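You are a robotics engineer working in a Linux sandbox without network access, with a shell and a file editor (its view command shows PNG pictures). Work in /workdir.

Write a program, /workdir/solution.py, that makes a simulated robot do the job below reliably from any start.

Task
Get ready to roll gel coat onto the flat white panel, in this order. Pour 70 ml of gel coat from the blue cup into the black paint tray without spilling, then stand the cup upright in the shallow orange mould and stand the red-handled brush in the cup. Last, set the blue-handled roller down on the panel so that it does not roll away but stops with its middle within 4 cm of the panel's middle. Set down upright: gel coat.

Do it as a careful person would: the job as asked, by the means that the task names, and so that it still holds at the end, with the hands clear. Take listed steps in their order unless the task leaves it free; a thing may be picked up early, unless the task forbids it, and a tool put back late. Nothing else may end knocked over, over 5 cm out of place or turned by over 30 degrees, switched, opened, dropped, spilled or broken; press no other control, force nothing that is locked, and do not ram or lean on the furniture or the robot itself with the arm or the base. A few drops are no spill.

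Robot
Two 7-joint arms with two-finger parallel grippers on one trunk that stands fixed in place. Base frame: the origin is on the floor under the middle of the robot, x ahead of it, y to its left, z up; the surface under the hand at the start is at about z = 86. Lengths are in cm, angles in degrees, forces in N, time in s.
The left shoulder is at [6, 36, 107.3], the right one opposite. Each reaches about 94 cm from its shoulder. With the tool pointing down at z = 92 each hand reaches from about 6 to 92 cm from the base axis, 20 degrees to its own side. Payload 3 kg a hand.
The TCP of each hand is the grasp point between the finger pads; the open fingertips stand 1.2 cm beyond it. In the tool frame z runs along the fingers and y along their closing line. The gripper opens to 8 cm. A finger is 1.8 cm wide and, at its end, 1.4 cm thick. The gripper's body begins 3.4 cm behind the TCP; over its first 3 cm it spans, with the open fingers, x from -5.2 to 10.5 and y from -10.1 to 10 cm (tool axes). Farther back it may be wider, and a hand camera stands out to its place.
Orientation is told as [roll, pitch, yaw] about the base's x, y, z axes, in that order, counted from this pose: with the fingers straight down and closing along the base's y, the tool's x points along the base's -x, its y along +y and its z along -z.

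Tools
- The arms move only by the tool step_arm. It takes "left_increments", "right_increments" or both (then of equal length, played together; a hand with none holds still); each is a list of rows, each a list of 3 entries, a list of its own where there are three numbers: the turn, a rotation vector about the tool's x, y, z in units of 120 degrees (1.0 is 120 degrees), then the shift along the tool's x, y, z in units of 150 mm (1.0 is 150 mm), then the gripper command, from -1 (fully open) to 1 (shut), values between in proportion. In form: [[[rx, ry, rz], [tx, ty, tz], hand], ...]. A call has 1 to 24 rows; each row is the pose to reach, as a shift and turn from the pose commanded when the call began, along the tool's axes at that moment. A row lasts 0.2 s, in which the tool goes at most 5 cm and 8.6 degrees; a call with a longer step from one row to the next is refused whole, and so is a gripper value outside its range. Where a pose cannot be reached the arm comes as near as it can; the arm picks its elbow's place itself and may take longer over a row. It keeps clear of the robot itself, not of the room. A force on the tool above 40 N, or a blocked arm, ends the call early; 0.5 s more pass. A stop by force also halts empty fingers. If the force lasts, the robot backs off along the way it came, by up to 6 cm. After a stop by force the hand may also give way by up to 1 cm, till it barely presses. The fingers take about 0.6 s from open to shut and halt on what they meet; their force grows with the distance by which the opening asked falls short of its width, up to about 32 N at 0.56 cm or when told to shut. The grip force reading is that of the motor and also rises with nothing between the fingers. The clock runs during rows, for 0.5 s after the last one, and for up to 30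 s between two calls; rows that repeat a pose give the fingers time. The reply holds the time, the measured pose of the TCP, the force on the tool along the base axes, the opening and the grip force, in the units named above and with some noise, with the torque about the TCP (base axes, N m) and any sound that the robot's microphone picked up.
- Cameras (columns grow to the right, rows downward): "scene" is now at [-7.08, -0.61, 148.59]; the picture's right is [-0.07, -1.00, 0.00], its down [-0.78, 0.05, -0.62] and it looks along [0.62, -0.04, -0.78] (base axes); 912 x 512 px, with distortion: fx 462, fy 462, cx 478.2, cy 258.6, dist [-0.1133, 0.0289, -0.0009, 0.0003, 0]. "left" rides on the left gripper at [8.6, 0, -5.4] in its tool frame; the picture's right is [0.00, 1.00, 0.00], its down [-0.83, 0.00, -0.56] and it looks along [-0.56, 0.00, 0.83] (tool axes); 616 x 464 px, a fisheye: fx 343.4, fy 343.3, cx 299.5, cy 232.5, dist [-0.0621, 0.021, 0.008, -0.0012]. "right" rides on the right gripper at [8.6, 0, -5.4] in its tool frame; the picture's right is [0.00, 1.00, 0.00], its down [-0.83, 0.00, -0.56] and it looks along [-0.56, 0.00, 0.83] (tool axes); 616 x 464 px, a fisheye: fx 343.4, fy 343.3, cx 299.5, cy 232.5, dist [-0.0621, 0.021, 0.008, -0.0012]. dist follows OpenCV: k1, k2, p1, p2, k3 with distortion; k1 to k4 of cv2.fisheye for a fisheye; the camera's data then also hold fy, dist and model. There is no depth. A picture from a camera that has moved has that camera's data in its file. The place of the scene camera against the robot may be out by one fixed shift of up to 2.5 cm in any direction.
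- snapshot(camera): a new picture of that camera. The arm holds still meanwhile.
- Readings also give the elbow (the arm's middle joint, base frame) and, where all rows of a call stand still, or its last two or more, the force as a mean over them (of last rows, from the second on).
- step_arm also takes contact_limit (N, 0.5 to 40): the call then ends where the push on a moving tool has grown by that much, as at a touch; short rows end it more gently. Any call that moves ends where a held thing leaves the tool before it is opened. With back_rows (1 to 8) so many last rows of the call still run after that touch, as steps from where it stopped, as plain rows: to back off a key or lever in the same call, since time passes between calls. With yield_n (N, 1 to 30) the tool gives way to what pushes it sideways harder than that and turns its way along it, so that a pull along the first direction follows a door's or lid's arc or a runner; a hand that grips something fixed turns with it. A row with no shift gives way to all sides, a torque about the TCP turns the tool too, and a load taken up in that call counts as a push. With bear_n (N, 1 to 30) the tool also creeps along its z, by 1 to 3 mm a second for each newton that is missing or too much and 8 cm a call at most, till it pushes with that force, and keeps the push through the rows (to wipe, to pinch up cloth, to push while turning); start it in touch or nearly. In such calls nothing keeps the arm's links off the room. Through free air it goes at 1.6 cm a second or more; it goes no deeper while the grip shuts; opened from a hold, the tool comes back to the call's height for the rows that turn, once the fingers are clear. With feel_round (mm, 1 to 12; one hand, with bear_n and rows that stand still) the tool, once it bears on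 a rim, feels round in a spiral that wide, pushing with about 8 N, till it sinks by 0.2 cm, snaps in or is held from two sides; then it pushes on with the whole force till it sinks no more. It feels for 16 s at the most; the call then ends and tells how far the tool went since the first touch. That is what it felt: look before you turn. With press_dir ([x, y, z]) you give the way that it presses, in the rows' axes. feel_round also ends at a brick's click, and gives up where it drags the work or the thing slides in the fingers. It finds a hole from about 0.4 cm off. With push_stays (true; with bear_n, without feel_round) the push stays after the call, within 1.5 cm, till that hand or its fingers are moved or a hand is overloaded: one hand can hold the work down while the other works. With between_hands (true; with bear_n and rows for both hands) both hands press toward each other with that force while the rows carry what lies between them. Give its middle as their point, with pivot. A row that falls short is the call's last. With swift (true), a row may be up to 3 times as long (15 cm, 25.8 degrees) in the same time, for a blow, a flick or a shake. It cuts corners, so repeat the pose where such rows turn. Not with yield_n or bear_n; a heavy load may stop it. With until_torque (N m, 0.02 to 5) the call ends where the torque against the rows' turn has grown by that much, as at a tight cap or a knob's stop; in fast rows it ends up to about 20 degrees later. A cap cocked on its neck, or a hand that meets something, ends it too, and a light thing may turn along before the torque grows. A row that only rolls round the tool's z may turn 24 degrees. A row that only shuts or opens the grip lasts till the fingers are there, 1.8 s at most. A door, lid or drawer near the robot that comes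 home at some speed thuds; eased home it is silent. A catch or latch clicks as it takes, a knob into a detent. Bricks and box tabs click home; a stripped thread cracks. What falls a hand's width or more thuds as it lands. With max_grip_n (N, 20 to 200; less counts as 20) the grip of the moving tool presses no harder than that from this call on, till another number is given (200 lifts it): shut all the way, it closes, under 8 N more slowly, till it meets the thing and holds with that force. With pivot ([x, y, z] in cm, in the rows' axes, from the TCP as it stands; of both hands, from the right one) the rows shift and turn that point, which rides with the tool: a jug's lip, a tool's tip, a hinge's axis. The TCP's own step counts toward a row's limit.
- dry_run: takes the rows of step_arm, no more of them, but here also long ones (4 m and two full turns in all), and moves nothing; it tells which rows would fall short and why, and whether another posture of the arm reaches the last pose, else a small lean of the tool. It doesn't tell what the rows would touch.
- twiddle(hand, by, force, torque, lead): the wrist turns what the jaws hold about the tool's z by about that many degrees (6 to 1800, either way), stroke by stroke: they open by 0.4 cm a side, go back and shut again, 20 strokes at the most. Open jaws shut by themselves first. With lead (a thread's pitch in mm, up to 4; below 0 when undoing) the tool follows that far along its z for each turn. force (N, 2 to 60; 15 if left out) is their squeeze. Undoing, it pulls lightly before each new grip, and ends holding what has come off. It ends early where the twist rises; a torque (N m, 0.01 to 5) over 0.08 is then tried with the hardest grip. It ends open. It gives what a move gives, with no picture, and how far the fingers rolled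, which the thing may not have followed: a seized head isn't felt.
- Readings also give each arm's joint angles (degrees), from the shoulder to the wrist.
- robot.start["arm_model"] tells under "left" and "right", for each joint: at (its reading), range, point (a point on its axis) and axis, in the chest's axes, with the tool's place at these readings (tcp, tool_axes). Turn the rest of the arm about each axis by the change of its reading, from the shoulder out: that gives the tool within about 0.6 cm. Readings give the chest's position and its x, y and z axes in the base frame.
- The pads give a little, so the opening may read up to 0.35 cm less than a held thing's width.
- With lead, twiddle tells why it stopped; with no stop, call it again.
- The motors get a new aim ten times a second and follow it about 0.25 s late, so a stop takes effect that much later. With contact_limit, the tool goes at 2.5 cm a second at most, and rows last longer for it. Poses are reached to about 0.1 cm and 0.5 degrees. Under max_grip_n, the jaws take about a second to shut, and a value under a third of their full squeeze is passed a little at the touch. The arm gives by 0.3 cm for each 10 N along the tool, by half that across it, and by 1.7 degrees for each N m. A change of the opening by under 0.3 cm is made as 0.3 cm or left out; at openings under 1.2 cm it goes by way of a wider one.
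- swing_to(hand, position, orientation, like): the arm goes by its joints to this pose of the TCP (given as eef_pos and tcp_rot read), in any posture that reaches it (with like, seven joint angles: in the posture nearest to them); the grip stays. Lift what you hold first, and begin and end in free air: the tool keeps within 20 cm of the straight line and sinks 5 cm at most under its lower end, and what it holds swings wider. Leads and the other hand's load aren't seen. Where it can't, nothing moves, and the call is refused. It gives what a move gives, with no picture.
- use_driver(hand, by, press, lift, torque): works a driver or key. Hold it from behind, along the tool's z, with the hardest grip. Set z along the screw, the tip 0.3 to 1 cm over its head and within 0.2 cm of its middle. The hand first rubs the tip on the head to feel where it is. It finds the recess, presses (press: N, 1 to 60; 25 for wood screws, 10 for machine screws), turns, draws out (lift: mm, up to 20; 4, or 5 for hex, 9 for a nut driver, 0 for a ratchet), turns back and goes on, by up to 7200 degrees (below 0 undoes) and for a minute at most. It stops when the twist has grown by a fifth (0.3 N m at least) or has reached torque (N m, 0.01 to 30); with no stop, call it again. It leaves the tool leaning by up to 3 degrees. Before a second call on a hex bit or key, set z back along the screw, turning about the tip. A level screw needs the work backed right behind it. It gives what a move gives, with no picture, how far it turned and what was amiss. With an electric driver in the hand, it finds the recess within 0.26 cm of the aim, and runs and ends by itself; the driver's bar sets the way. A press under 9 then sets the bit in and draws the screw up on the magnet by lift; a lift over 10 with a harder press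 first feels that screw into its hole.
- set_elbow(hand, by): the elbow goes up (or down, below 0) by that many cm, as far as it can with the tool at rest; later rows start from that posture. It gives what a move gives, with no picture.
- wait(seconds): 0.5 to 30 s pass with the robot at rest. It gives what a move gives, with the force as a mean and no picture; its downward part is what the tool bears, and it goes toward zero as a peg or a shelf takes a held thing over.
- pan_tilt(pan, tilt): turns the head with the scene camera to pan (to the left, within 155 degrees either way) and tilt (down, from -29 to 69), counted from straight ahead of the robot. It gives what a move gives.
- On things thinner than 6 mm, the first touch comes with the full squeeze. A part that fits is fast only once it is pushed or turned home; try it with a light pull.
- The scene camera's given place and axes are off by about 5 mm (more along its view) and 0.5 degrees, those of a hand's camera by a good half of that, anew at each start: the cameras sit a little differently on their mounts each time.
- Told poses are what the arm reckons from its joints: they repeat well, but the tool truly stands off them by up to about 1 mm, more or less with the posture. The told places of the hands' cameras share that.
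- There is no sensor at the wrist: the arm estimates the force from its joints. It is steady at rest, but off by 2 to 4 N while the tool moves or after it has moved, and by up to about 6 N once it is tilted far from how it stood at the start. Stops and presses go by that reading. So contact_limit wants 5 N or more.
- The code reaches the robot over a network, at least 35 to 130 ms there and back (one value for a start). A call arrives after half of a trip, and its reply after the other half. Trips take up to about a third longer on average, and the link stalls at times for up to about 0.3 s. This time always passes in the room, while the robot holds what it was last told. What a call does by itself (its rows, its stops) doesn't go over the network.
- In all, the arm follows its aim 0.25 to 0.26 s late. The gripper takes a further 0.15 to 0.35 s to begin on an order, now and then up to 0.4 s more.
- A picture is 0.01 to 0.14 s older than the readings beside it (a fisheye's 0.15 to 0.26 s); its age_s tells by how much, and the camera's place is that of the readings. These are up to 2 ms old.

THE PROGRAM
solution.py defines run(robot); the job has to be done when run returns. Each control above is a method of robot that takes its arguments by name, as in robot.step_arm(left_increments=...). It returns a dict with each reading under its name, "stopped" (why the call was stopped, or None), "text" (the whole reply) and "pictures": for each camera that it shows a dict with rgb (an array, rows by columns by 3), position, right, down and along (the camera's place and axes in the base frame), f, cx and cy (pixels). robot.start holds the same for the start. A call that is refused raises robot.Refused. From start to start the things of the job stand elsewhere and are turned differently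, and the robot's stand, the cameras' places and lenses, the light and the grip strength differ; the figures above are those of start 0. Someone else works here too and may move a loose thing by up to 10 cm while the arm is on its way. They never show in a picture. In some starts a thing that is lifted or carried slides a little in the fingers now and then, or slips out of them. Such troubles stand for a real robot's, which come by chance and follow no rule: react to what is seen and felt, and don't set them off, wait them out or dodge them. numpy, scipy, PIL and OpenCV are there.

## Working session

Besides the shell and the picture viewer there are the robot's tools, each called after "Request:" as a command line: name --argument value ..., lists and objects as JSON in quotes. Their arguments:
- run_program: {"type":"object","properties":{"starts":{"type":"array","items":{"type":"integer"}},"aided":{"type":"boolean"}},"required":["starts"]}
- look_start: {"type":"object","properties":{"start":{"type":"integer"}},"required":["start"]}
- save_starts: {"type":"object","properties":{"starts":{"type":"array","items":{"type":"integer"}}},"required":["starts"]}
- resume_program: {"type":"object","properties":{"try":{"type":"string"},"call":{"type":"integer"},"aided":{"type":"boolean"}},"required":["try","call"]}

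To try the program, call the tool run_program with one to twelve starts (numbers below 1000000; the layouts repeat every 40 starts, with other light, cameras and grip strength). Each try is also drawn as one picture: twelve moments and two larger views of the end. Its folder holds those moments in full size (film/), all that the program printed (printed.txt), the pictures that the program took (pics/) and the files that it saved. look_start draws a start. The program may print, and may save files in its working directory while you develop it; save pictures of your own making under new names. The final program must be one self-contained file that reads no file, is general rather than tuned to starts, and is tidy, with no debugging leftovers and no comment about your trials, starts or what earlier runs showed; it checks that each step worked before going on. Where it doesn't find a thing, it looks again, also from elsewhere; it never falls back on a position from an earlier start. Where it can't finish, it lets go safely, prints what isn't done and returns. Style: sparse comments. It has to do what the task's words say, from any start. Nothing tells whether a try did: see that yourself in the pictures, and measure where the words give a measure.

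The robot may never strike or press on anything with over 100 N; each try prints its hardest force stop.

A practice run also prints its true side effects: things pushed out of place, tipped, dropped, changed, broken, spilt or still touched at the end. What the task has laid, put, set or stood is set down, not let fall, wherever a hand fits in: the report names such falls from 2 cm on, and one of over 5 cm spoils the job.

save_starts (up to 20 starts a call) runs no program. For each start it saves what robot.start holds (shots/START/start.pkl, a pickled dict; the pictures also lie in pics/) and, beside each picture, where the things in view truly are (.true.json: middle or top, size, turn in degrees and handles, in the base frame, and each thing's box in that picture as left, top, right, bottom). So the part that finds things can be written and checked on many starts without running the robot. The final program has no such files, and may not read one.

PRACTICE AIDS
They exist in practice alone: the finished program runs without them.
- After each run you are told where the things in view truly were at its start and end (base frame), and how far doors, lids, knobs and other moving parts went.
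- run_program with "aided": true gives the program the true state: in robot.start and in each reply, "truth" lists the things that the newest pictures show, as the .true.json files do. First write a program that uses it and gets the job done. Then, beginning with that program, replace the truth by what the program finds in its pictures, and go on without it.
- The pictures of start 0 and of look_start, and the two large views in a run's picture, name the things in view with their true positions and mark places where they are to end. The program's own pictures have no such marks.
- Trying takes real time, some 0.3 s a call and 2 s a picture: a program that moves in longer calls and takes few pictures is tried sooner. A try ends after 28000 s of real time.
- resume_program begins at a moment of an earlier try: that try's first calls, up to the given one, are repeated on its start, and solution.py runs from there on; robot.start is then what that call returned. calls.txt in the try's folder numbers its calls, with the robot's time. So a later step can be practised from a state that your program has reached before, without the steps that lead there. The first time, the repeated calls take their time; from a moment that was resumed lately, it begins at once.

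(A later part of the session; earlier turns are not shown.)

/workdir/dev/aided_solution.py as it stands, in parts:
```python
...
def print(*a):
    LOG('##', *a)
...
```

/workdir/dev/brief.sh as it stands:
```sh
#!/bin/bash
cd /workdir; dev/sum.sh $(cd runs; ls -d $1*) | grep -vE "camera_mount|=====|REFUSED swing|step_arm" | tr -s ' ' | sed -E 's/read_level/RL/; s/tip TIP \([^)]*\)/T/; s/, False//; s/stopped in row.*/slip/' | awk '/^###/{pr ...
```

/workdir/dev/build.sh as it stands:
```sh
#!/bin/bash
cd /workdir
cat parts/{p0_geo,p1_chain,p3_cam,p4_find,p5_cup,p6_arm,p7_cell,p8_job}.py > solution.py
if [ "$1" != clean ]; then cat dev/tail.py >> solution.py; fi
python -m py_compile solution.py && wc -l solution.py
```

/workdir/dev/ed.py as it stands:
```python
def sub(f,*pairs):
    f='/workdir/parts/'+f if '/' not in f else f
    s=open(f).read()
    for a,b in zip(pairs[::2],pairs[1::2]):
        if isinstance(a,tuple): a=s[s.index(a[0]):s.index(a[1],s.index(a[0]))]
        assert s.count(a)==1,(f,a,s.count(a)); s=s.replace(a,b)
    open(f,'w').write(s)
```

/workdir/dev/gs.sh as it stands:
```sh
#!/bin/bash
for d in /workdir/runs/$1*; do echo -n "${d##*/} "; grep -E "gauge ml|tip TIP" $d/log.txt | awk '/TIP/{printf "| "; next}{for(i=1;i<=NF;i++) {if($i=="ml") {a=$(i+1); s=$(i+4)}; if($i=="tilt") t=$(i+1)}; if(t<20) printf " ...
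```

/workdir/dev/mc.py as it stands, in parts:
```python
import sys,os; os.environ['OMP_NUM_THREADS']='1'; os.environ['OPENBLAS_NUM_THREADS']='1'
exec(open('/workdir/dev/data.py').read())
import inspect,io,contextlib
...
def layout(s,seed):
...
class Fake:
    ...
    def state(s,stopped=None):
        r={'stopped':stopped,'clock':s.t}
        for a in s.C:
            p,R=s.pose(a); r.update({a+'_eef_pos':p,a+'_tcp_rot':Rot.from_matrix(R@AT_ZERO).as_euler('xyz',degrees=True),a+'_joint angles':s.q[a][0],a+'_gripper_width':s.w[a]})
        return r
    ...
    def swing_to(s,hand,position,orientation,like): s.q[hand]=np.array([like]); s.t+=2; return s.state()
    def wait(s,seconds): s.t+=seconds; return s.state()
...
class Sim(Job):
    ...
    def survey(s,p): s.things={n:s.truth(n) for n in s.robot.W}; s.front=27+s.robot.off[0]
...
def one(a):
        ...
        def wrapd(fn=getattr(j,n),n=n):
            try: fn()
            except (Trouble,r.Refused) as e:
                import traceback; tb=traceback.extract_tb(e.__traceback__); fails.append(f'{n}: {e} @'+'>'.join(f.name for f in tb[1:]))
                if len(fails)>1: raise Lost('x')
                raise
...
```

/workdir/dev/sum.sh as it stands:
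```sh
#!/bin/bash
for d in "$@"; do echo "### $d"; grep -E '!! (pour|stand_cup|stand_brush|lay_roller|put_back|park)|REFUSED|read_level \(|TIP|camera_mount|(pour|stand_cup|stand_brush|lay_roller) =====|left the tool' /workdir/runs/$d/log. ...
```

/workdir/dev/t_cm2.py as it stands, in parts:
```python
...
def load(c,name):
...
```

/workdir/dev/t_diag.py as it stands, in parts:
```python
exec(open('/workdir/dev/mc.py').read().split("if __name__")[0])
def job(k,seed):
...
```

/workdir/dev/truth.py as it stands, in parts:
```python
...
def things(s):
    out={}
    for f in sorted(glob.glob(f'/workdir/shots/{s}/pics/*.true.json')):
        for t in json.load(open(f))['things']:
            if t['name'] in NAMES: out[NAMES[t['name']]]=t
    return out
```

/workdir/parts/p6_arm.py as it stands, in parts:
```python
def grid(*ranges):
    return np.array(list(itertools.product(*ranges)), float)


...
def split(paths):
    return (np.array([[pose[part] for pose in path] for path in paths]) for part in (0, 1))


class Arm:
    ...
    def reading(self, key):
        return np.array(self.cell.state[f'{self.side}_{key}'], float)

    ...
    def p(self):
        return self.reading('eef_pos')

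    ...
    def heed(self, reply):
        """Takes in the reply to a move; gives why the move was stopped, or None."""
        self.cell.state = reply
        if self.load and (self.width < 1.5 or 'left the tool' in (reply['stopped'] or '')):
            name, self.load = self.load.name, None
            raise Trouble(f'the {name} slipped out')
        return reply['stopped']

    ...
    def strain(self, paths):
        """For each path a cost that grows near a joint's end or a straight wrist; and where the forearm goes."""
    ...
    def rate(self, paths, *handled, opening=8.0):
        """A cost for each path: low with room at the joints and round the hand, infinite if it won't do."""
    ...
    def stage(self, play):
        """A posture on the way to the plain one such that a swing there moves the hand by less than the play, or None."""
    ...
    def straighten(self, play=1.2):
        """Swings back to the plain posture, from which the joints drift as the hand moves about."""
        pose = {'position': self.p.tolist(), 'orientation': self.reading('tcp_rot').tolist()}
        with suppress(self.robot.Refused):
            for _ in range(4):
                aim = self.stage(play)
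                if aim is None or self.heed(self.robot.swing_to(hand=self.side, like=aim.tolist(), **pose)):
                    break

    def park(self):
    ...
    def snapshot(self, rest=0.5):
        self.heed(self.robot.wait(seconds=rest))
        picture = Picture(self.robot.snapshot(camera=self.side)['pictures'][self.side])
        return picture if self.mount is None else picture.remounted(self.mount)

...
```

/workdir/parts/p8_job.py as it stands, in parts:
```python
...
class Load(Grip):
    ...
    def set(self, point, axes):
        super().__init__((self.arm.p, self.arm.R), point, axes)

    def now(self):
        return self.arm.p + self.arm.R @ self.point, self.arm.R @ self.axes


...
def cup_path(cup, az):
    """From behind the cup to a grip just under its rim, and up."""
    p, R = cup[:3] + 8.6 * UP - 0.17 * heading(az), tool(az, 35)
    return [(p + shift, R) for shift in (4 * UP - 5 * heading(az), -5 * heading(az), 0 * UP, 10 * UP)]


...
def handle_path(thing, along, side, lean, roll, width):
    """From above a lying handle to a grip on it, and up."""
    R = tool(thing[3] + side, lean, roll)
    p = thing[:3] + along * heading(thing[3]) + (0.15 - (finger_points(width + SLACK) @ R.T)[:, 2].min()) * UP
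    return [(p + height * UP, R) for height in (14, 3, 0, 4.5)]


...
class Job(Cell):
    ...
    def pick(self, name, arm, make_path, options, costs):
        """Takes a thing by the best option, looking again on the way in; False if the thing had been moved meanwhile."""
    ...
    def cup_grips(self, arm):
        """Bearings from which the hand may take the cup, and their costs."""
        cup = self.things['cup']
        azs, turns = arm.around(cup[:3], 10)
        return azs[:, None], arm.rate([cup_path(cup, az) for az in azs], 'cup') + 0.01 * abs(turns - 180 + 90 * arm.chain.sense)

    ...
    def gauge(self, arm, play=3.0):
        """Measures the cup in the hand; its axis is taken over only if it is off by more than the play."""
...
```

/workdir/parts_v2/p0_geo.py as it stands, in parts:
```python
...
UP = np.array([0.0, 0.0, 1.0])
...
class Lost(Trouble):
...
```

View /workdir/runs/029_start42/film.png

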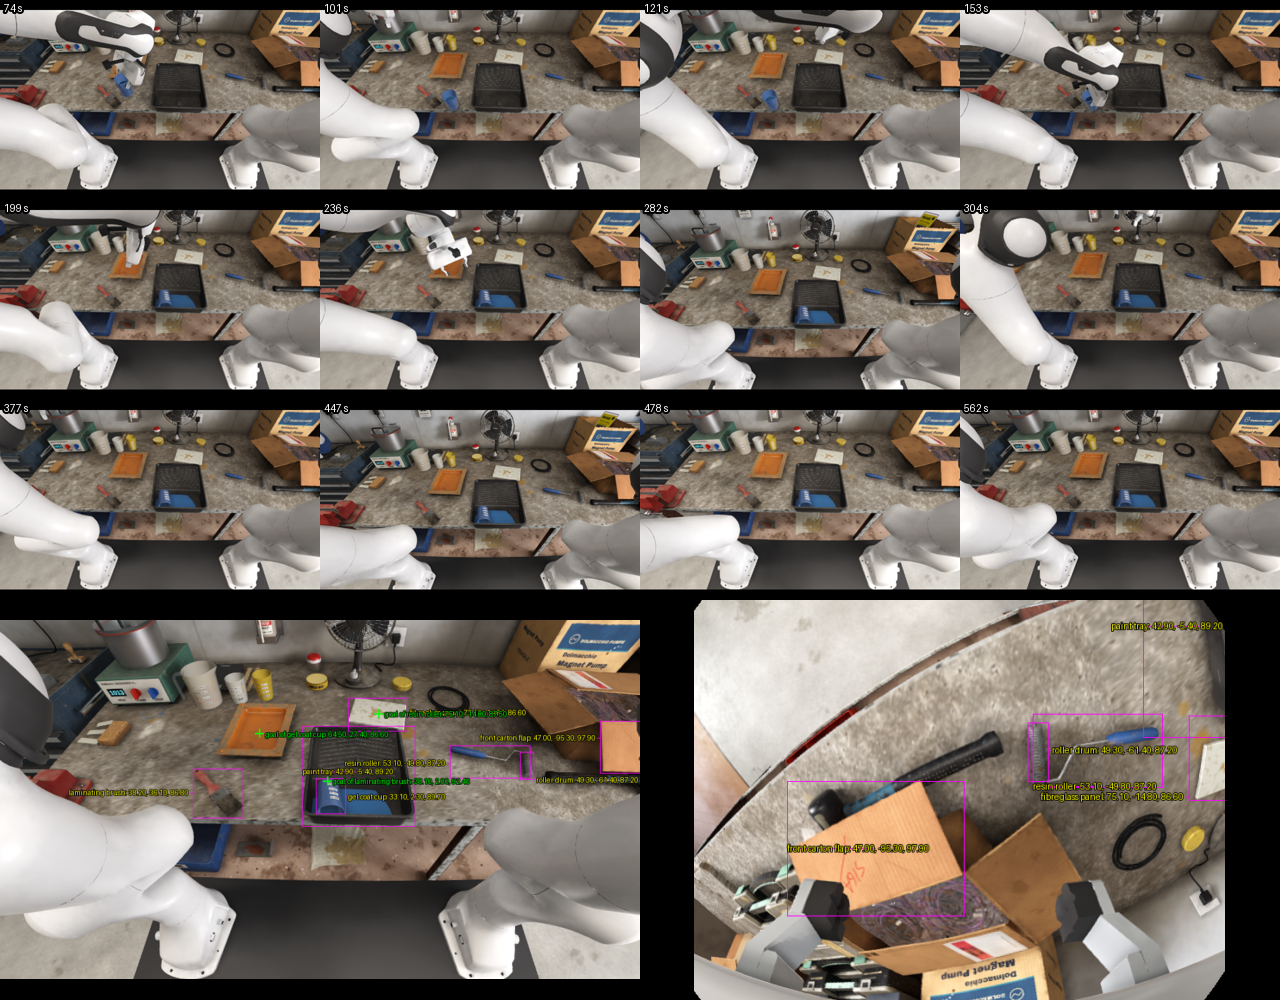

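```bash
cd /workdir; cat > solution.py <<'E'
def show(tag, r):
    t = [t for t in r.get('truth', []) if t['name'] == 'gel coat cup']
    print(tag, r.get('clock'), r.get('left_eef_pos'), r.get('left_gripper_width'), r.get('left_gripper_force'), r.get('stopped'), [(x['centre'], x.get('tilt')) for x in t])
def run(robot):
    show('start', robot.start)
    for k in range(4):
        show('snap', robot.snapshot(camera='left'))
    for k in range(3):
        show('wait', robot.wait(seconds=0.5))
        show('snap', robot.snapshot(camera='left'))
E
```

```text
(no output)
```

Request:
resume_program --try "027_start42" --call 153 --aided true

```text
start 42: the program ran to its end; ended at 231 s after 10 calls; force stops 0; side effects: cup tipped; cup was dropped, not set down; picture: runs/030_start42/film.png
truly, at the start (base frame, cm): gel coat cup middle [32.7, 20.8, 91.0], turned 79.0 degrees; paint tray middle [43.1, -5.5, 89.2], turned -1.0 degrees; mould top [64.5, 27.4, 86.6], turned 177.0 degrees; laminating brush middle [38.2, 36.1, 86.8], turned -133.0 degrees; resin roller middle [53.1, -49.8, 87.2], turned -106.0 degrees; fibreglass panel middle [75.1, -14.8, 86.6], turned 168.0 degrees; hatch mould middle [64.5, 27.4, 87.3], turned 177.0 degrees
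truly, at the end (base frame, cm): gel coat cup middle [33.1, 2.3, 89.7], turned 91.0 degrees; paint tray middle [42.9, -5.4, 89.2], turned -1.0 degrees; laminating brush middle [38.2, 36.1, 86.8], turned -133.0 degrees; resin roller middle [53.1, -49.8, 87.2], turned -106.0 degrees; fibreglass panel middle [75.1, -14.8, 86.6], turned 168.0 degrees; hatch mould middle [64.5, 27.4, 87.3], turned 177.0 degrees; front carton flap middle [47.0, -95.3, 97.9], turned to 214.2 degrees (shut 0.0, open 190.0); roller drum middle [49.3, -61.4, 87.2], turned to 0.9 degrees (shut 0.0, open 360.0)
truly, parts that move: front carton flap turns from 0 (shut) to 190 (open) degrees: 214.2 at the start, 214.2 to 214.2 on the way, 214.2 at the end; roller drum turns from 0 (shut) to 360 (open) degrees: 0.9 at the start, 0.9 to 0.9 on the way, 0.9 at the end
start 226.6 [38.73, 15.39, 104.56] 0.0 0.1 None [([33.1, 2.3, 89.7], 85)]
snap None None None None None [([33.1, 2.3, 89.7], 85)]
snap None None None None None [([33.1, 2.3, 89.7], 85)]
snap None None None None None [([33.1, 2.3, 89.7], 85)]
snap None None None None None [([33.1, 2.3, 89.7], 85)]
wait 228.2 [38.72, 15.38, 104.54] 0.0 0.0 None [([33.1, 2.3, 89.7], 85)]
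snap None None None None None [([33.1, 2.3, 89.7], 85)]
wait 229.4 [38.72, 15.38, 104.54] 0.0 0.0 None [([33.1, 2.3, 89.7], 85)]
snap None None None None None [([33.1, 2.3, 89.7], 85)]
wait 230.6 [38.72, 15.38, 104.54] 0.0 0.0 None [([33.1, 2.3, 89.7], 85)]
snap None None None None None [([33.1, 2.3, 89.7], 85)]
```

```bash
cd /workdir; dev/gs.sh 027; dev/build.sh; cat >> solution.py <<'E'


_take = Job.take_cup
def _first(self, arm):
    Job.take_cup = _take
    high = lambda cup, az: [(p + 1.9 * UP, R) for p, R in cup_path(cup, az)]
    self.pick('cup', arm, high, *self.cup_grips(arm))
    rim, axes = arm.load.now()
    arm.load.set(rim + 1.9 * UP, axes)
    return self.gauge(arm, 0)
Job.take_cup = _first
Job.stand_brush = lambda self: None
Job.lay_roller = lambda self: None
E
```

```text
027_start41 134.6:142 134.5:141 134.7:156 (136.4) | 72.8:165 72.9:161 (74.5) | 64.6:150 65.1:145 65.9:140 
027_start42 127.9:38 134.9:161 133.0:121 133.6:123 135.1:137 134.2:114 134.6:151 (135.1) | (128.8) (134.5) (134.0) (133.8) (133.5) (134.5) 133.4:43 (129.7) | 124.2:26 
027_start43 134.4:138 133.2:107 134.2:131 134.1:121 (136.8) | 73.0:113 74.6:112 74.1:112 74.0:133 74.0:137 (76.6) | 64.7:118 66.3:120 65.5:107 65.3:140 65.1:134 66.4:103 
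027_start45 134.5:156 134.3:133 134.8:145 (136.5) | 73.9:130 74.9:160 (74.6) | 63.5:133 64.6:138 63.6:133 
027_start46 134.2:155 134.1:146 133.6:169 (137.0) | 100.3:61 75.5:156 75.2:124 (78.8) | 93.7:67 63.7:145 64.2:135 64.7:147 
027_start47 135.4:142 134.2:131 134.0:131 (136.0) | 71.2:145 70.6:152 71.3:156 (54.7) | 66.8:145 65.6:151 66.5:148 (50.1) | 64.6:150 63.4:151 64.0:160 63.8:154 
027_start48 134.3:131 134.4:163 134.6:133 (136.4) | 74.5:159 75.3:153 (76.5) | 63.8:180 64.7:146 64.1:157 
027_start51 134.2:151 134.4:144 133.3:120 133.9:129 (116.6) | 72.7:144 72.9:150 (55.5) | 65.6:144 64.8:168 65.5:145 
027_start52 135.7:144 133.7:149 133.9:173 (136.3) | 67.3:140 68.5:164 (70.1) | 66.8:121 67.8:154 (68.8) | 62.2:134 63.1:144 62.5:144 
027_start55 134.7:147 134.8:166 133.9:119 134.5:140 (135.4) | 72.7:115 70.0:100 74.0:141 74.4:141 (68.3) | 64.2:108 58.5:113 65.4:140 66.6:141 65.2:139 
1518 solution.py
```

Request:
run_program --starts '[82]' --aided true

```text
start 82: the program ran to its end; ended at 338 s after 197 calls; force stops 0; side effects: none; picture: runs/031_start82/film.png
truly, at the start (base frame, cm): gel coat cup middle [32.7, 20.8, 91.0], turned 79.0 degrees; paint tray middle [43.1, -5.5, 89.2], turned -1.0 degrees; mould top [64.5, 27.4, 86.6], turned 177.0 degrees; laminating brush middle [38.2, 36.1, 86.8], turned -133.0 degrees; resin roller middle [53.1, -49.7, 87.2], turned -106.0 degrees; fibreglass panel middle [75.1, -14.8, 86.6], turned 168.0 degrees; hatch mould middle [64.5, 27.4, 87.3], turned 177.0 degrees; mixing cup middle [84.5, 39.0, 91.0], turned -90.0 degrees; mixing cup middle [86.5, 29.0, 91.0], turned -90.0 degrees; resin jug middle [83.3, 53.0, 93.2], turned 100.0 degrees
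truly, at the end (base frame, cm): gel coat cup middle [64.3, 27.4, 91.6], turned 45.0 degrees; paint tray middle [43.1, -5.5, 89.2], turned -1.0 degrees; mould top [64.5, 27.4, 86.6], turned 177.0 degrees; laminating brush middle [38.2, 36.1, 86.8], turned -133.0 degrees; resin roller middle [53.1, -49.7, 87.2], turned -106.0 degrees; fibreglass panel middle [75.1, -14.8, 86.6], turned 168.0 degrees; front carton flap middle [47.0, -95.3, 97.9], turned to 214.2 degrees (shut 0.0, open 190.0); roller drum middle [49.3, -61.4, 87.2], turned to 0.9 degrees (shut 0.0, open 360.0)
truly, parts that move: vice jaw slides from 0 (shut) to 80 (open) mm: 0 at the start, 0 to 0 on the way, 0 at the end; left carton flap turns from 0 (shut) to 190 (open) degrees: 200.2 at the start, 200.2 to 200.2 on the way, 200.2 at the end; roller drum turns from 0 (shut) to 360 (open) degrees: 0.9 at the start, 0.9 to 0.9 on the way, 0.9 at the end; front carton flap turns from 0 (shut) to 190 (open) degrees: 214.2 at the start, 214.2 to 214.2 on the way, 214.2 at the end; vent cock turns from 0 (shut) to 90 (open) degrees: 0 at the start, 0 to 0 on the way, 0 at the end; resin scale tare button slides from 0 (shut) to 2 (open) mm: -0 at the start, -0 to -0 on the way, -0 at the end; catalyst pump slides from 0 (shut) to 13 (open) mm: -0 at the start, -0 to -0 on the way, -0 at the end; vice screw bar turns from 0 (shut) to 200 (open) degrees: 0 at the start, 0 to 0 on the way, 0 at the end
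Poured 69 ml.
All done.
```

```bash
cd /workdir; n=$(grep -n '!!' runs/031_start82/log.txt | head -1 | cut -d: -f1); sed -n "$((n-4)),$((n+14))p" runs/031_start82/log.txt | cut -c1-200; dev/brief.sh 031; grep -h "gauge ml" runs/027_start46/log.txt runs/027_start47/log.txt | grep -E "ml (100|93|54|50)" | cut -c1-220; grep -h "gauge ml" runs/027_start51/log.txt | grep -E "ml (116|55)" | cut -c1-220
```

```text
[  64.7 #51]    step_arm l 6 play<set_jaws<pick<_first [32.74 20.68 96.5 ] [ 46 -11 -11 146 -10  79  -8] F [ 1.   0.6 -0.5] w 7.17 
[  67.5 #52]    step_arm l 11 play<move<pick<_first [ 32.78  20.71 106.51] [ 46 -20  -9 138 -10  95 -10] F [ 1.4  1.1 -2.7] w 7.17 
[  67.5 #52] pick ===== True (0.6s)
[  69.5 #54] snap 11 left _first-gauge
[  69.5 #54] !! gauge Trouble the cup has slid in the fingers
[  69.5 #54] !! pour Trouble the cup has slid in the fingers
[  72.8 #56]    step_arm l 1 play<move<put_back [ 32.78  20.71 106.5 ] [ 46 -20  -9 138 -10  95 -10] F [ 1.4  1.  -2.6] w 7.17 
[  76.9 #57]    step_arm l 18 play<move<lower<put_back [32.78 20.65 97.69] [ 45 -13 -10 146 -10  81  -9] F [-0.1  0.4 -1.7] w 7.17 
[  80.2 #58]    step_arm l 22 play<move<lower<put_back [32.8  20.66 96.53] [ 44 -11 -10 146 -10  79  -8] F [ 0.1 -0.2 -0.2] w 7.17 stopped in row 13 (left hand): the force on the tool changed by as mu
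[  82.2 #59]    step_arm l 6 play<set_jaws<release<put_back [32.8  20.66 96.53] [ 44 -11 -10 146 -10  79  -8] F [-0.1 -0.4 -0.4] w 8.01 
[  83.7 #60]    step_arm l 5 play<move<release<put_back [36.   16.86 96.45] [ 45  -3  -9 138  -8  80  -9] F [-1.7  1.5  0. ] w 8.01 
[  85.7 #61]    step_arm l 7 play<move<rise<put_back [ 36.    16.88 106.08] [ 44 -11  -7 130  -8  94 -10] F [ 0.3 -0.4  0.1] w 8.01 
[  87.4 #62]    step_arm l 6 play<set_jaws<put_back [ 36.01  16.89 106.08] [ 44 -11  -7 130  -8  94 -10] F [ 0.2 -0.4  0.2] w 8.01 
[  87.4 #62] put_back ===== None (0.1s)
[  90.9 #64]    step_arm l 14 play<go<retreat<park [ 55.83  38.32 119.  ] [ 21   2 -22  97  -5 101 -16] F [ 0.8  0.2 -0.7] w 8.01 
[  92.4 #65]    swing_to l 0 straighten<go<retreat<park [ 55.82  38.28 119.01] [ 21   2 -22  97  -5 101 -16] F [ 0.5  0.6 -0.5] w 8.01 
[  93.8 #66]    swing_to l 0 straighten<go<retreat<park [ 55.82  38.28 119.02] [ 21   2 -22  97  -5 101 -16] F [ 0.4  0.5 -0.6] w 8.01 
[  95.2 #67]    swing_to l 0 straighten<go<retreat<park [ 55.82  38.28 119.01] [ 21   2 -22  97  -5 101 -16] F [ 0.5  0.5 -0.6] w 8.01 
[  96.6 #68]    swing_to l 0 straighten<go<retreat<park [ 55.82  38.28 119.02] [ 21   2 -22  97  -5 101 -16] F [ 0.5  0.5 -0.6] w 8.01 

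031_start82  !! pour Trouble the cup has slid in the fingers; RL (134.1) ; T 69.38 ; RL (72.3) ; T 71.08 ; RL (68.4) ; T 72.04 ; RL (65.3) ;
[ 137.4 #92] gauge ml 100.3 sure False 61 axis [-0.07  0.03  1.  ] tilt 4.7 guess 0.2 slid False rim [ 36.89 -19.13 104.29] {'centre': [37.2, -19.2, 99.1], 'yaw': 57.0, 'tilt': 1} (0.9s)
[ 181.1 #113] gauge ml 93.7 sure False 67 axis [-0.08  0.04  1.  ] tilt 5.2 guess 0.1 slid False rim [ 36.81 -19.19 104.34] {'centre': [37.1, -19.3, 99.1], 'yaw': 57.0, 'tilt': 1} (0.8s)
[ 166.0 #98] gauge ml 54.7 sure True 143 axis [0.34 0.63 0.7 ] tilt 45.7 guess 44.9 slid False rim [ 67.32  -4.22 103.8 ] {'centre': [65.7, -7.1, 100.4], 'yaw': 106.0, 'tilt': 45} (0.8s)
[ 215.5 #119] gauge ml 50.1 sure True 114 axis [0.34 0.62 0.71] tilt 45.1 guess 44.8 slid False rim [ 67.28  -4.13 103.86] {'centre': [65.7, -6.9, 100.4], 'yaw': 105.0, 'tilt': 44} (0.7s)
[ 107.0 #76] gauge ml 116.6 sure True 123 axis [0.27 0.65 0.71] tilt 44.7 guess 42.9 slid False rim [ 54.25 -14.32 104.01] {'centre': [52.8, -17.6, 100.3], 'yaw': 39.0, 'tilt': 43} (0.5s)
[ 150.2 #93] gauge ml 55.5 sure True 120 axis [0.28 0.66 0.69] tilt 46.2 guess 45.2 slid False rim [ 54.33 -14.23 103.86] {'centre': [52.9, -17.7, 100.2], 'yaw': 37.0, 'tilt': 45} (0.9s)
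```

```bash
cd /workdir; for d in runs/01[3-9]* runs/02*; do grep -m1 -oE "read_level \(np.float64\([0-9]+\.[0-9]" $d/log.txt 2>/dev/null | grep -oE "[0-9]+\.[0-9]$"; done | sort -n | tr '\n' ' '; python - <<'E'
import json
t=json.load(open('/workdir/shots/3/pics/000_scene.true.json'))
print([x for x in t['things'] if 'gel' in x['name'] or 'tray' in x['name']]); print([k for k in t])
E
```

```text
131.7 133.5 133.8 133.8 133.8 133.9 133.9 133.9 134.0 134.0 134.1 134.1 134.1 134.1 134.1 134.1 134.1 134.1 134.1 134.2 134.2 134.2 134.2 134.2 134.2 134.2 134.2 134.2 134.3 134.3 134.3 134.3 134.4 134.4 134.4 134.4 134.5 134.5 134.5 134.5 134.6 134.6 134.7 134.7 134.7 134.7 134.8 135.1 [{'name': 'gel coat cup', 'centre': [45.0, 5.0, 91.0], 'size': [7.4, 7.2, 10.0], 'yaw': -90.0, 'tilt': 0, 'foot_top_z': [86.0, 96.0], 'box': [347, 214, 398, 283]}, {'name': 'paint tray', 'centre': [44.1, -18.1, 89.2], 'size': [34.0, 28.0, 6.5], 'yaw': -178.0, 'tilt': 0, 'foot_top_z': [86.0, 92.5], 'box': [419, 157, 631, 343]}]
['time_s', 'things']
```

```bash
cd /workdir; python - <<'E'
import sys; sys.path.insert(0,'/workdir/dev')
from ed import sub
sub('p6_arm.py',
"""                aim = self.stage(play)
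                if aim is None or self.heed(self.robot.swing_to(hand=self.side, like=aim.tolist(), **pose)):
                    break
""","""                before, aim = self.reading('joint angles'), self.stage(play)
                if aim is None or self.heed(self.robot.swing_to(hand=self.side, like=aim.tolist(), **pose)):
                    break
                if abs(self.reading('joint angles') - before).max() < 2:
                    break
""")
sub('/workdir/dev/mc.py',"if len(fails)>1: raise Lost('x')","if len(fails)>3: raise Lost('x')")
E
dev/build.sh; time python dev/mc.py "[(k,s) for k in range(25) for s in (101,102,103)]" | grep -vE "^ *[0-9]+/[0-9]+ ok +t=[0-9]+  \{(\('body', 'brush'\): \(0.2, '[a-z<_]*'\)|'draw': [^}]*|\('shift'[^}]*|, )*\} *[0-9]*$" | cut -c1-400
```

```text
1520 solution.py
 0/102 FAIL t=324 ['stand_brush: the left arm has no way there @stand_brush>take_handle>pick_handle>pick>go', 'stand_brush: the left arm has no way there @stand_brush>take_handle>pick_handle>pick>go']  []
      cu(44,17,178) tr(46,-5,173) mo(59,35,177) br(27,39,-80) ro(48,-38,-40) pa(76,-2,165)
 6/102 ok   t=418  {('body', 'roller'): (-0.6, 'pick<shift<lay_roller'), ('shift', 'roller'): 'right', ('link', 'flap'): (0.3, 'release<shift<lay_roller')} 
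 8/102 FAIL t=550 ['lay_roller: the left arm has no way there @lay_roller>take_handle>pick_handle>pick>go', 'lay_roller: the left arm has no way there @lay_roller>take_handle>pick_handle>pick>go'] {('body', 'brush'): (0.2, 'pick<stand_brush'), ('body', 'roller'): (-0.6, 'pick<shift<lay_roller'), ('shift', 'roller'): 'right'} ['dry short 13/20 [  10.    3.   62.  116.    5.   56. -141.] go<pick<lay
      cu(32,15,83) tr(42,-8,96) mo(56,35,-90) br(20,30,149) ro(23,-39,-35) pa(67,-15,176)
 8/103 ok   t=455 ['stand_brush: the right arm has no way there @stand_brush>take_handle>pick_handle>pick>go']  ['dry short 6/18 [60. 18. 15. 91. -7. 91. -6.] go<pick<stand_brush', 'dry short 6/18 [59. 16. 15. 93. -7. 88. -7.] go<pick<stand_brush']
      cu(29,19,70) tr(42,-8,96) mo(56,35,-90) br(26,38,155) ro(25,-38,-20) pa(67,-15,176)
 9/102 ok   t=440  {('body', 'flap'): (-1.2, 'pick<lay_roller'), 'draw': [-6.0, 10.0]} 
 9/103 FAIL t=449 ['stand_brush: the right arm has no way there @stand_brush>take_handle>pick_handle>pick>go', 'stand_brush: the right arm has no way there @stand_brush>take_handle>pick_handle>pick>go']  ['dry short 8/12 [  51.    1.   24.  118.  -23.   55. -102.] go<view<pick<stand_brush', 'dry short 8/11 [ 54.  17.  24.  97. -29.  68. -85.] go<view<pick<stand_brush']
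      cu(55,8,12) tr(32,-15,7) mo(56,30,-90) br(31,39,106) ro(30,-49,10) pa(61,-18,172)
12/101 FAIL t=318 ['stand_brush: the right arm has no way there @stand_brush>take_handle>pick_handle>pick>go']  ['dry short 1/17 [ 71.  15.   4.  98. -23.  66. -89.] go<pick<stand_brush', 'dry short 9/16 [ 142.   -8.  -74.  126.    2.   38. -208.] go<pick<stand_brush']
      cu(54,15,-50) tr(42,-13,-179) mo(58,41,-89) br(31,34,95) ro(70,-30,-100) pa(74,-5,2)
15/101 ok   t=414  {('body', 'fan'): (-1.1, 'pick<lay_roller'), 'draw': [6.0, 10.0]} 
15/102 ok   t=418  {('body', 'fan'): (-1.1, 'pick<lay_roller'), 'draw': [6.0, 10.0]} 
15/103 ok   t=385  {('body', 'fan'): (-1.2, 'go<view<lay_roller'), 'draw': [6.0, 10.0]} 
19/103 FAIL t=396 ['stand_brush: the right arm has no way there @stand_brush>take_handle>shift>pick_handle>pick>go', 'stand_brush: the right arm has no way there @stand_brush>take_handle>shift>pick_handle>pick>go']  ['dry short 4/18 [  72.    1.    3.  119.  -19.   53. -110.] go<pick<shift<stand_brush', 'dry short 14/18 [ 150.  -26.  -81.  139.  -13.   15. -208.] go<pick<shift<stand_brush']
      cu(37,9,-56) tr(39,-18,173) mo(62,18,85) br(25,29,-76) ro(40,-63,83) pa(69,-23,-179)
20/102 FAIL t=640 ['lay_roller: the right arm has no way there @lay_roller>carry>go', 'lay_roller: the right arm has no way there @lay_roller>carry>go'] {'draw': [2.0, 3.0]} ['dry short 14/16 [ 26.  62. -42.  42.  54.  85. -59.] go<lay_roller', 'dry short 14/16 [ 23.  74. -66.  24.  80.  95. -55.] go<lay_roller']
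      cu(51,17,-174) tr(58,-13,-9) mo(76,26,-91) br(48,31,170) ro(59,-42,-10) pa(87,-13,0)
22/101 FAIL t=364 ['stand_brush: the left arm has no way there @stand_brush>take_handle>pick_handle>pick>go', 'stand_brush: the left arm has no way there @stand_brush>take_handle>pick_handle>pick>go']  []
      cu(17,1,-75) tr(36,-26,-64) mo(55,16,-94) br(20,26,59) ro(52,-54,-90) pa(67,-23,0)
22/102 ok   t=398  {('link', 'flap'): (-1.2, 'pick<lay_roller'), 'draw': [14.0, 8.0]} 
22/103 ok   t=402  {('link', 'flap'): (-1.2, 'pick<lay_roller'), 'draw': [14.0, 8.0]} 
23/101 FAIL t=353 ['stand_brush: the left arm has no way there @stand_brush>take_handle>pick_handle>pick>go', 'stand_brush: the left arm has no way there @stand_brush>take_handle>pick_handle>pick>go']  []
      cu(56,7,-9) tr(30,-12,-93) mo(56,30,-90) br(26,32,-96) ro(35,-41,-40) pa(60,-9,-80)
67 of 75
real	7m5.919s
user	13m58.120s
sys	0m2.902s
```

```bash
cd /workdir; cat > dev/t_edge.py <<'E'
import sys; sys.argv=sys.argv[:1]+sys.argv[1:]
src=open('/workdir/dev/mc.py').read().split("if __name__")[0]; exec(src)
for k,seed in eval(sys.argv[1]):
    W=layout(k,seed); r=Fake(k,W); j=Sim(r); r.job=j; j.state=r.state(); j.survey(None)
    j.things['cup in mould']=j.things['mould']+[0,0,0.6,0]; del j.things['cup']
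    pose=j.things['brush']; print(k,seed,pose.round())
    G=np.concatenate([grid((at,),(0,180),(-20,0,20,38,47),(0,),(w,)) for at,w in ((-8.5,3),(-3.8,2.3),(3.3,5.1))])
    for arm in j.arms:
        paths=[handle_path(pose,*g) for g in G]
        st=arm.strain(paths)[0]; low=arm.strain([p[1:] for p in paths])[0]; rt=arm.rate(paths,'brush','panel',opening=G[:,4]+2.3)
        f=lambda a:' | '.join(' '.join('%4.0f'%v if v<99 else '   -' for v in row) for row in a.reshape(-1,5))
        print(' ',arm.side[0],'strain',f(st)); print('    low   ',f(low)); print('    rate  ',f(rt))
E
python dev/t_edge.py "[(0,102),(9,103),(12,101),(19,103),(22,101),(23,101)]"
```

```text
0 102 [ 27.  39.  86. -80.]
  l strain    -    -    -    8    4 |    -    -    -    -    - |    -    -    -    -    - |    -    -    -    -    - |    -    -    -    -    - |    -    -    -    -    7
    low       -    -    -    8    4 |    -    -    -    -    - |    -    -    -    -    - |    -    -    -    -    - |    -    -    -    -    - |    -    -    -    -    7
    rate      -    -    -    9    6 |    -    -    -    -    - |    -    -    -    -    - |    -    -    -    -    - |    -    -    -    -    - |    -    -    -    -   10
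  r strain    1    -    -    -    - |    -    -    3    2    2 |    1    -    -    -    - |    -    -    2    2    3 |    1    1    -    -    - |    -    3    2    2    2
    low       1    -    -    -    - |    -    -    3    2    2 |    1    -    -    -    - |    -    -    2    2    3 |    1    1    -    -    - |    -    2    2    2    2
    rate      -    -    -    -    - |    -    -    -    -    - |    -    -    -    -    - |    -    -    -    -    - |    -    -    -    -    - |    -    -    -    -    -
9 103 [ 31.  39.  86. 106.]
  l strain    -    -    5    2    2 |    5    -    -    -    - |    -    -    -    3    2 |    -    -    -    -    - |    -    -    -    -    5 |    -    -    -    -    7
    low       -    -    5    2    2 |    5    -    -    -    - |    -    -    -    3    2 |    -    -    -    -    - |    -    -    -    -    5 |    -    -    -    -    7
    rate      -    -    6    4    4 |    6    -    -    -    - |    -    -    -    4    5 |    -    -    -    -    - |    -    -    -    -    8 |    -    -    -    -   10
  r strain    -    5    3    2    3 |    0    1    1    -    - |    -    6    3    2    3 |    1    1    -    -    - |    -    -    5    3    3 |    1    -    -    -    -
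    low       5    3    2    2    3 |    0    1    1    -    - |    -    4    3    2    3 |    1    1    -    -    - |    -    -    3    3    3 |    1    -    -    -    -
    rate      -    6    4    4    7 |    1    1    2    -    - |    -    7    5    3    6 |    2    2    -    -    - |    -    -    8    6    6 |    4    -    -    -    -
12 101 [31. 34. 86. 95.]
  l strain    -    -    5    2    2 |    5    -    -    -    - |    -    -    -    3    2 |    -    -    -    -    - |    -    -    -    -    6 |    -    -    -    -    7
    low       -    -    5    2    2 |    5    -    -    -    - |    -    -    -    3    2 |    -    -    -    -    - |    -    -    -    -    6 |    -    -    -    -    7
    rate      -    -    6    3    4 |    6    -    -    -    - |    -    -    -    4    5 |    -    -    -    -    - |    -    -    -    -    8 |    -    -    -    -   10
  r strain    2    3    3    2    3 |    1    0    1    -    - |    3    2    2    2    2 |    1    1    1    -    - |    -    2    2    2    2 |    1    1    -    -    -
    low       2    2    2    2    3 |    1    0    1    1    - |    2    2    2    2    2 |    1    1    1    -    - |    -    2    2    2    2 |    1    1    -    -    -
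    rate      4    3    3    5    - |    2    1    2    -    - |    6    4    3    3    9 |    2    2    4    -    - |    -    5    6    6    9 |    4    3    -    -    -
19 103 [ 25.  29.  86. -76.]
  l strain    -    -    -    -    - |    -    -    -    -    - |    -    -    -    -    - |    -    -    -    -    - |    -    -    -    -    - |    -    -    -    4    2
    low       -    -    -    -    - |    -    -    -    -    - |    -    -    -    -    - |    -    -    -    -    - |    -    -    -    -    - |    -    -    -    4    2
    rate      -    -    -    -    - |    -    -    -    -    - |    -    -    -    -    - |    -    -    -    -    - |    -    -    -    -    - |    -    -    -    5    5
  r strain    1    1    -    -    - |    -    3    2    2    2 |    1    1    1    -    - |    3    3    2    2    2 |    1    0    1    1    - |    3    4    3    2    3
    low       1    1    -    -    - |    -    2    2    2    2 |    1    1    1    -    - |    2    2    2    2    2 |    1    0    1    1    1 |    2    2    2    2    3
    rate      -    -    -    -    - |    -    -    -    -    - |    -    -    -    -    - |    -    -    -    -    - |    -    -    -    -    - |    -    -    -    4    9
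22 101 [20. 26. 86. 59.]
  l strain    -    -    -    -    4 |    -    -    -    -    - |    -    -    -    -    - |    -    -    -    -    - |    -    -    -    -    - |    -    -    -    -    -
    low       -    -    -    -    4 |    -    -    -    -    - |    -    -    -    -    - |    -    -    -    -    - |    -    -    -    -    - |    -    -    -    -    -
    rate      -    -    -    -    7 |    -    -    -    -    - |    -    -    -    -    - |    -    -    -    -    - |    -    -    -    -    - |    -    -    -    -    -
  r strain    1    1    2    2    2 |    2    1    0    0    1 |    1    1    2    2    2 |    2    1    0    1    1 |    1    1    1    2    2 |    1    0    1    -    -
    low       1    1    2    3    - |    2    1    0    0    1 |    1    1    2    3    6 |    2    1    0    1    1 |    1    1    1    2    4 |    1    0    1    1    -
    rate      -    -    -    -    - |    -    -    -    -    - |    -    -    -    -    - |    -    -    -    -    - |    -    -    -    -    - |    -    -    -    -    -
23 101 [ 26.  32.  86. -96.]
  l strain    -    -    -    -    6 |    -    -    -    -    - |    -    -    -    -    - |    -    -    -    -    - |    -    -    -    -    - |    -    -    -    -    7
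    low       -    -    -    -    6 |    -    -    -    -    - |    -    -    -    -    - |    -    -    -    -    - |    -    -    -    -    - |    -    -    -    -    7
    rate      -    -    -    -    8 |    -    -    -    -    - |    -    -    -    -    - |    -    -    -    -    - |    -    -    -    -    - |    -    -    -    -    9
  r strain    1    1    -    -    - |    -    1    1    2    2 |    1    1    -    -    - |    -    1    2    2    3 |    1    0    1    -    - |    1    1    2    3    4
    low       1    1    -    -    - |    -    1    1    2    2 |    1    1    -    -    - |    -    1    2    2    3 |    1    0    1    -    - |    1    1    2    3    4
    rate      -    -    -    -    - |    -    -    -    -    - |    -    -    -    -    - |    -    -    -    -    - |    -    -    -    -    - |    -    -    -    -    -
```

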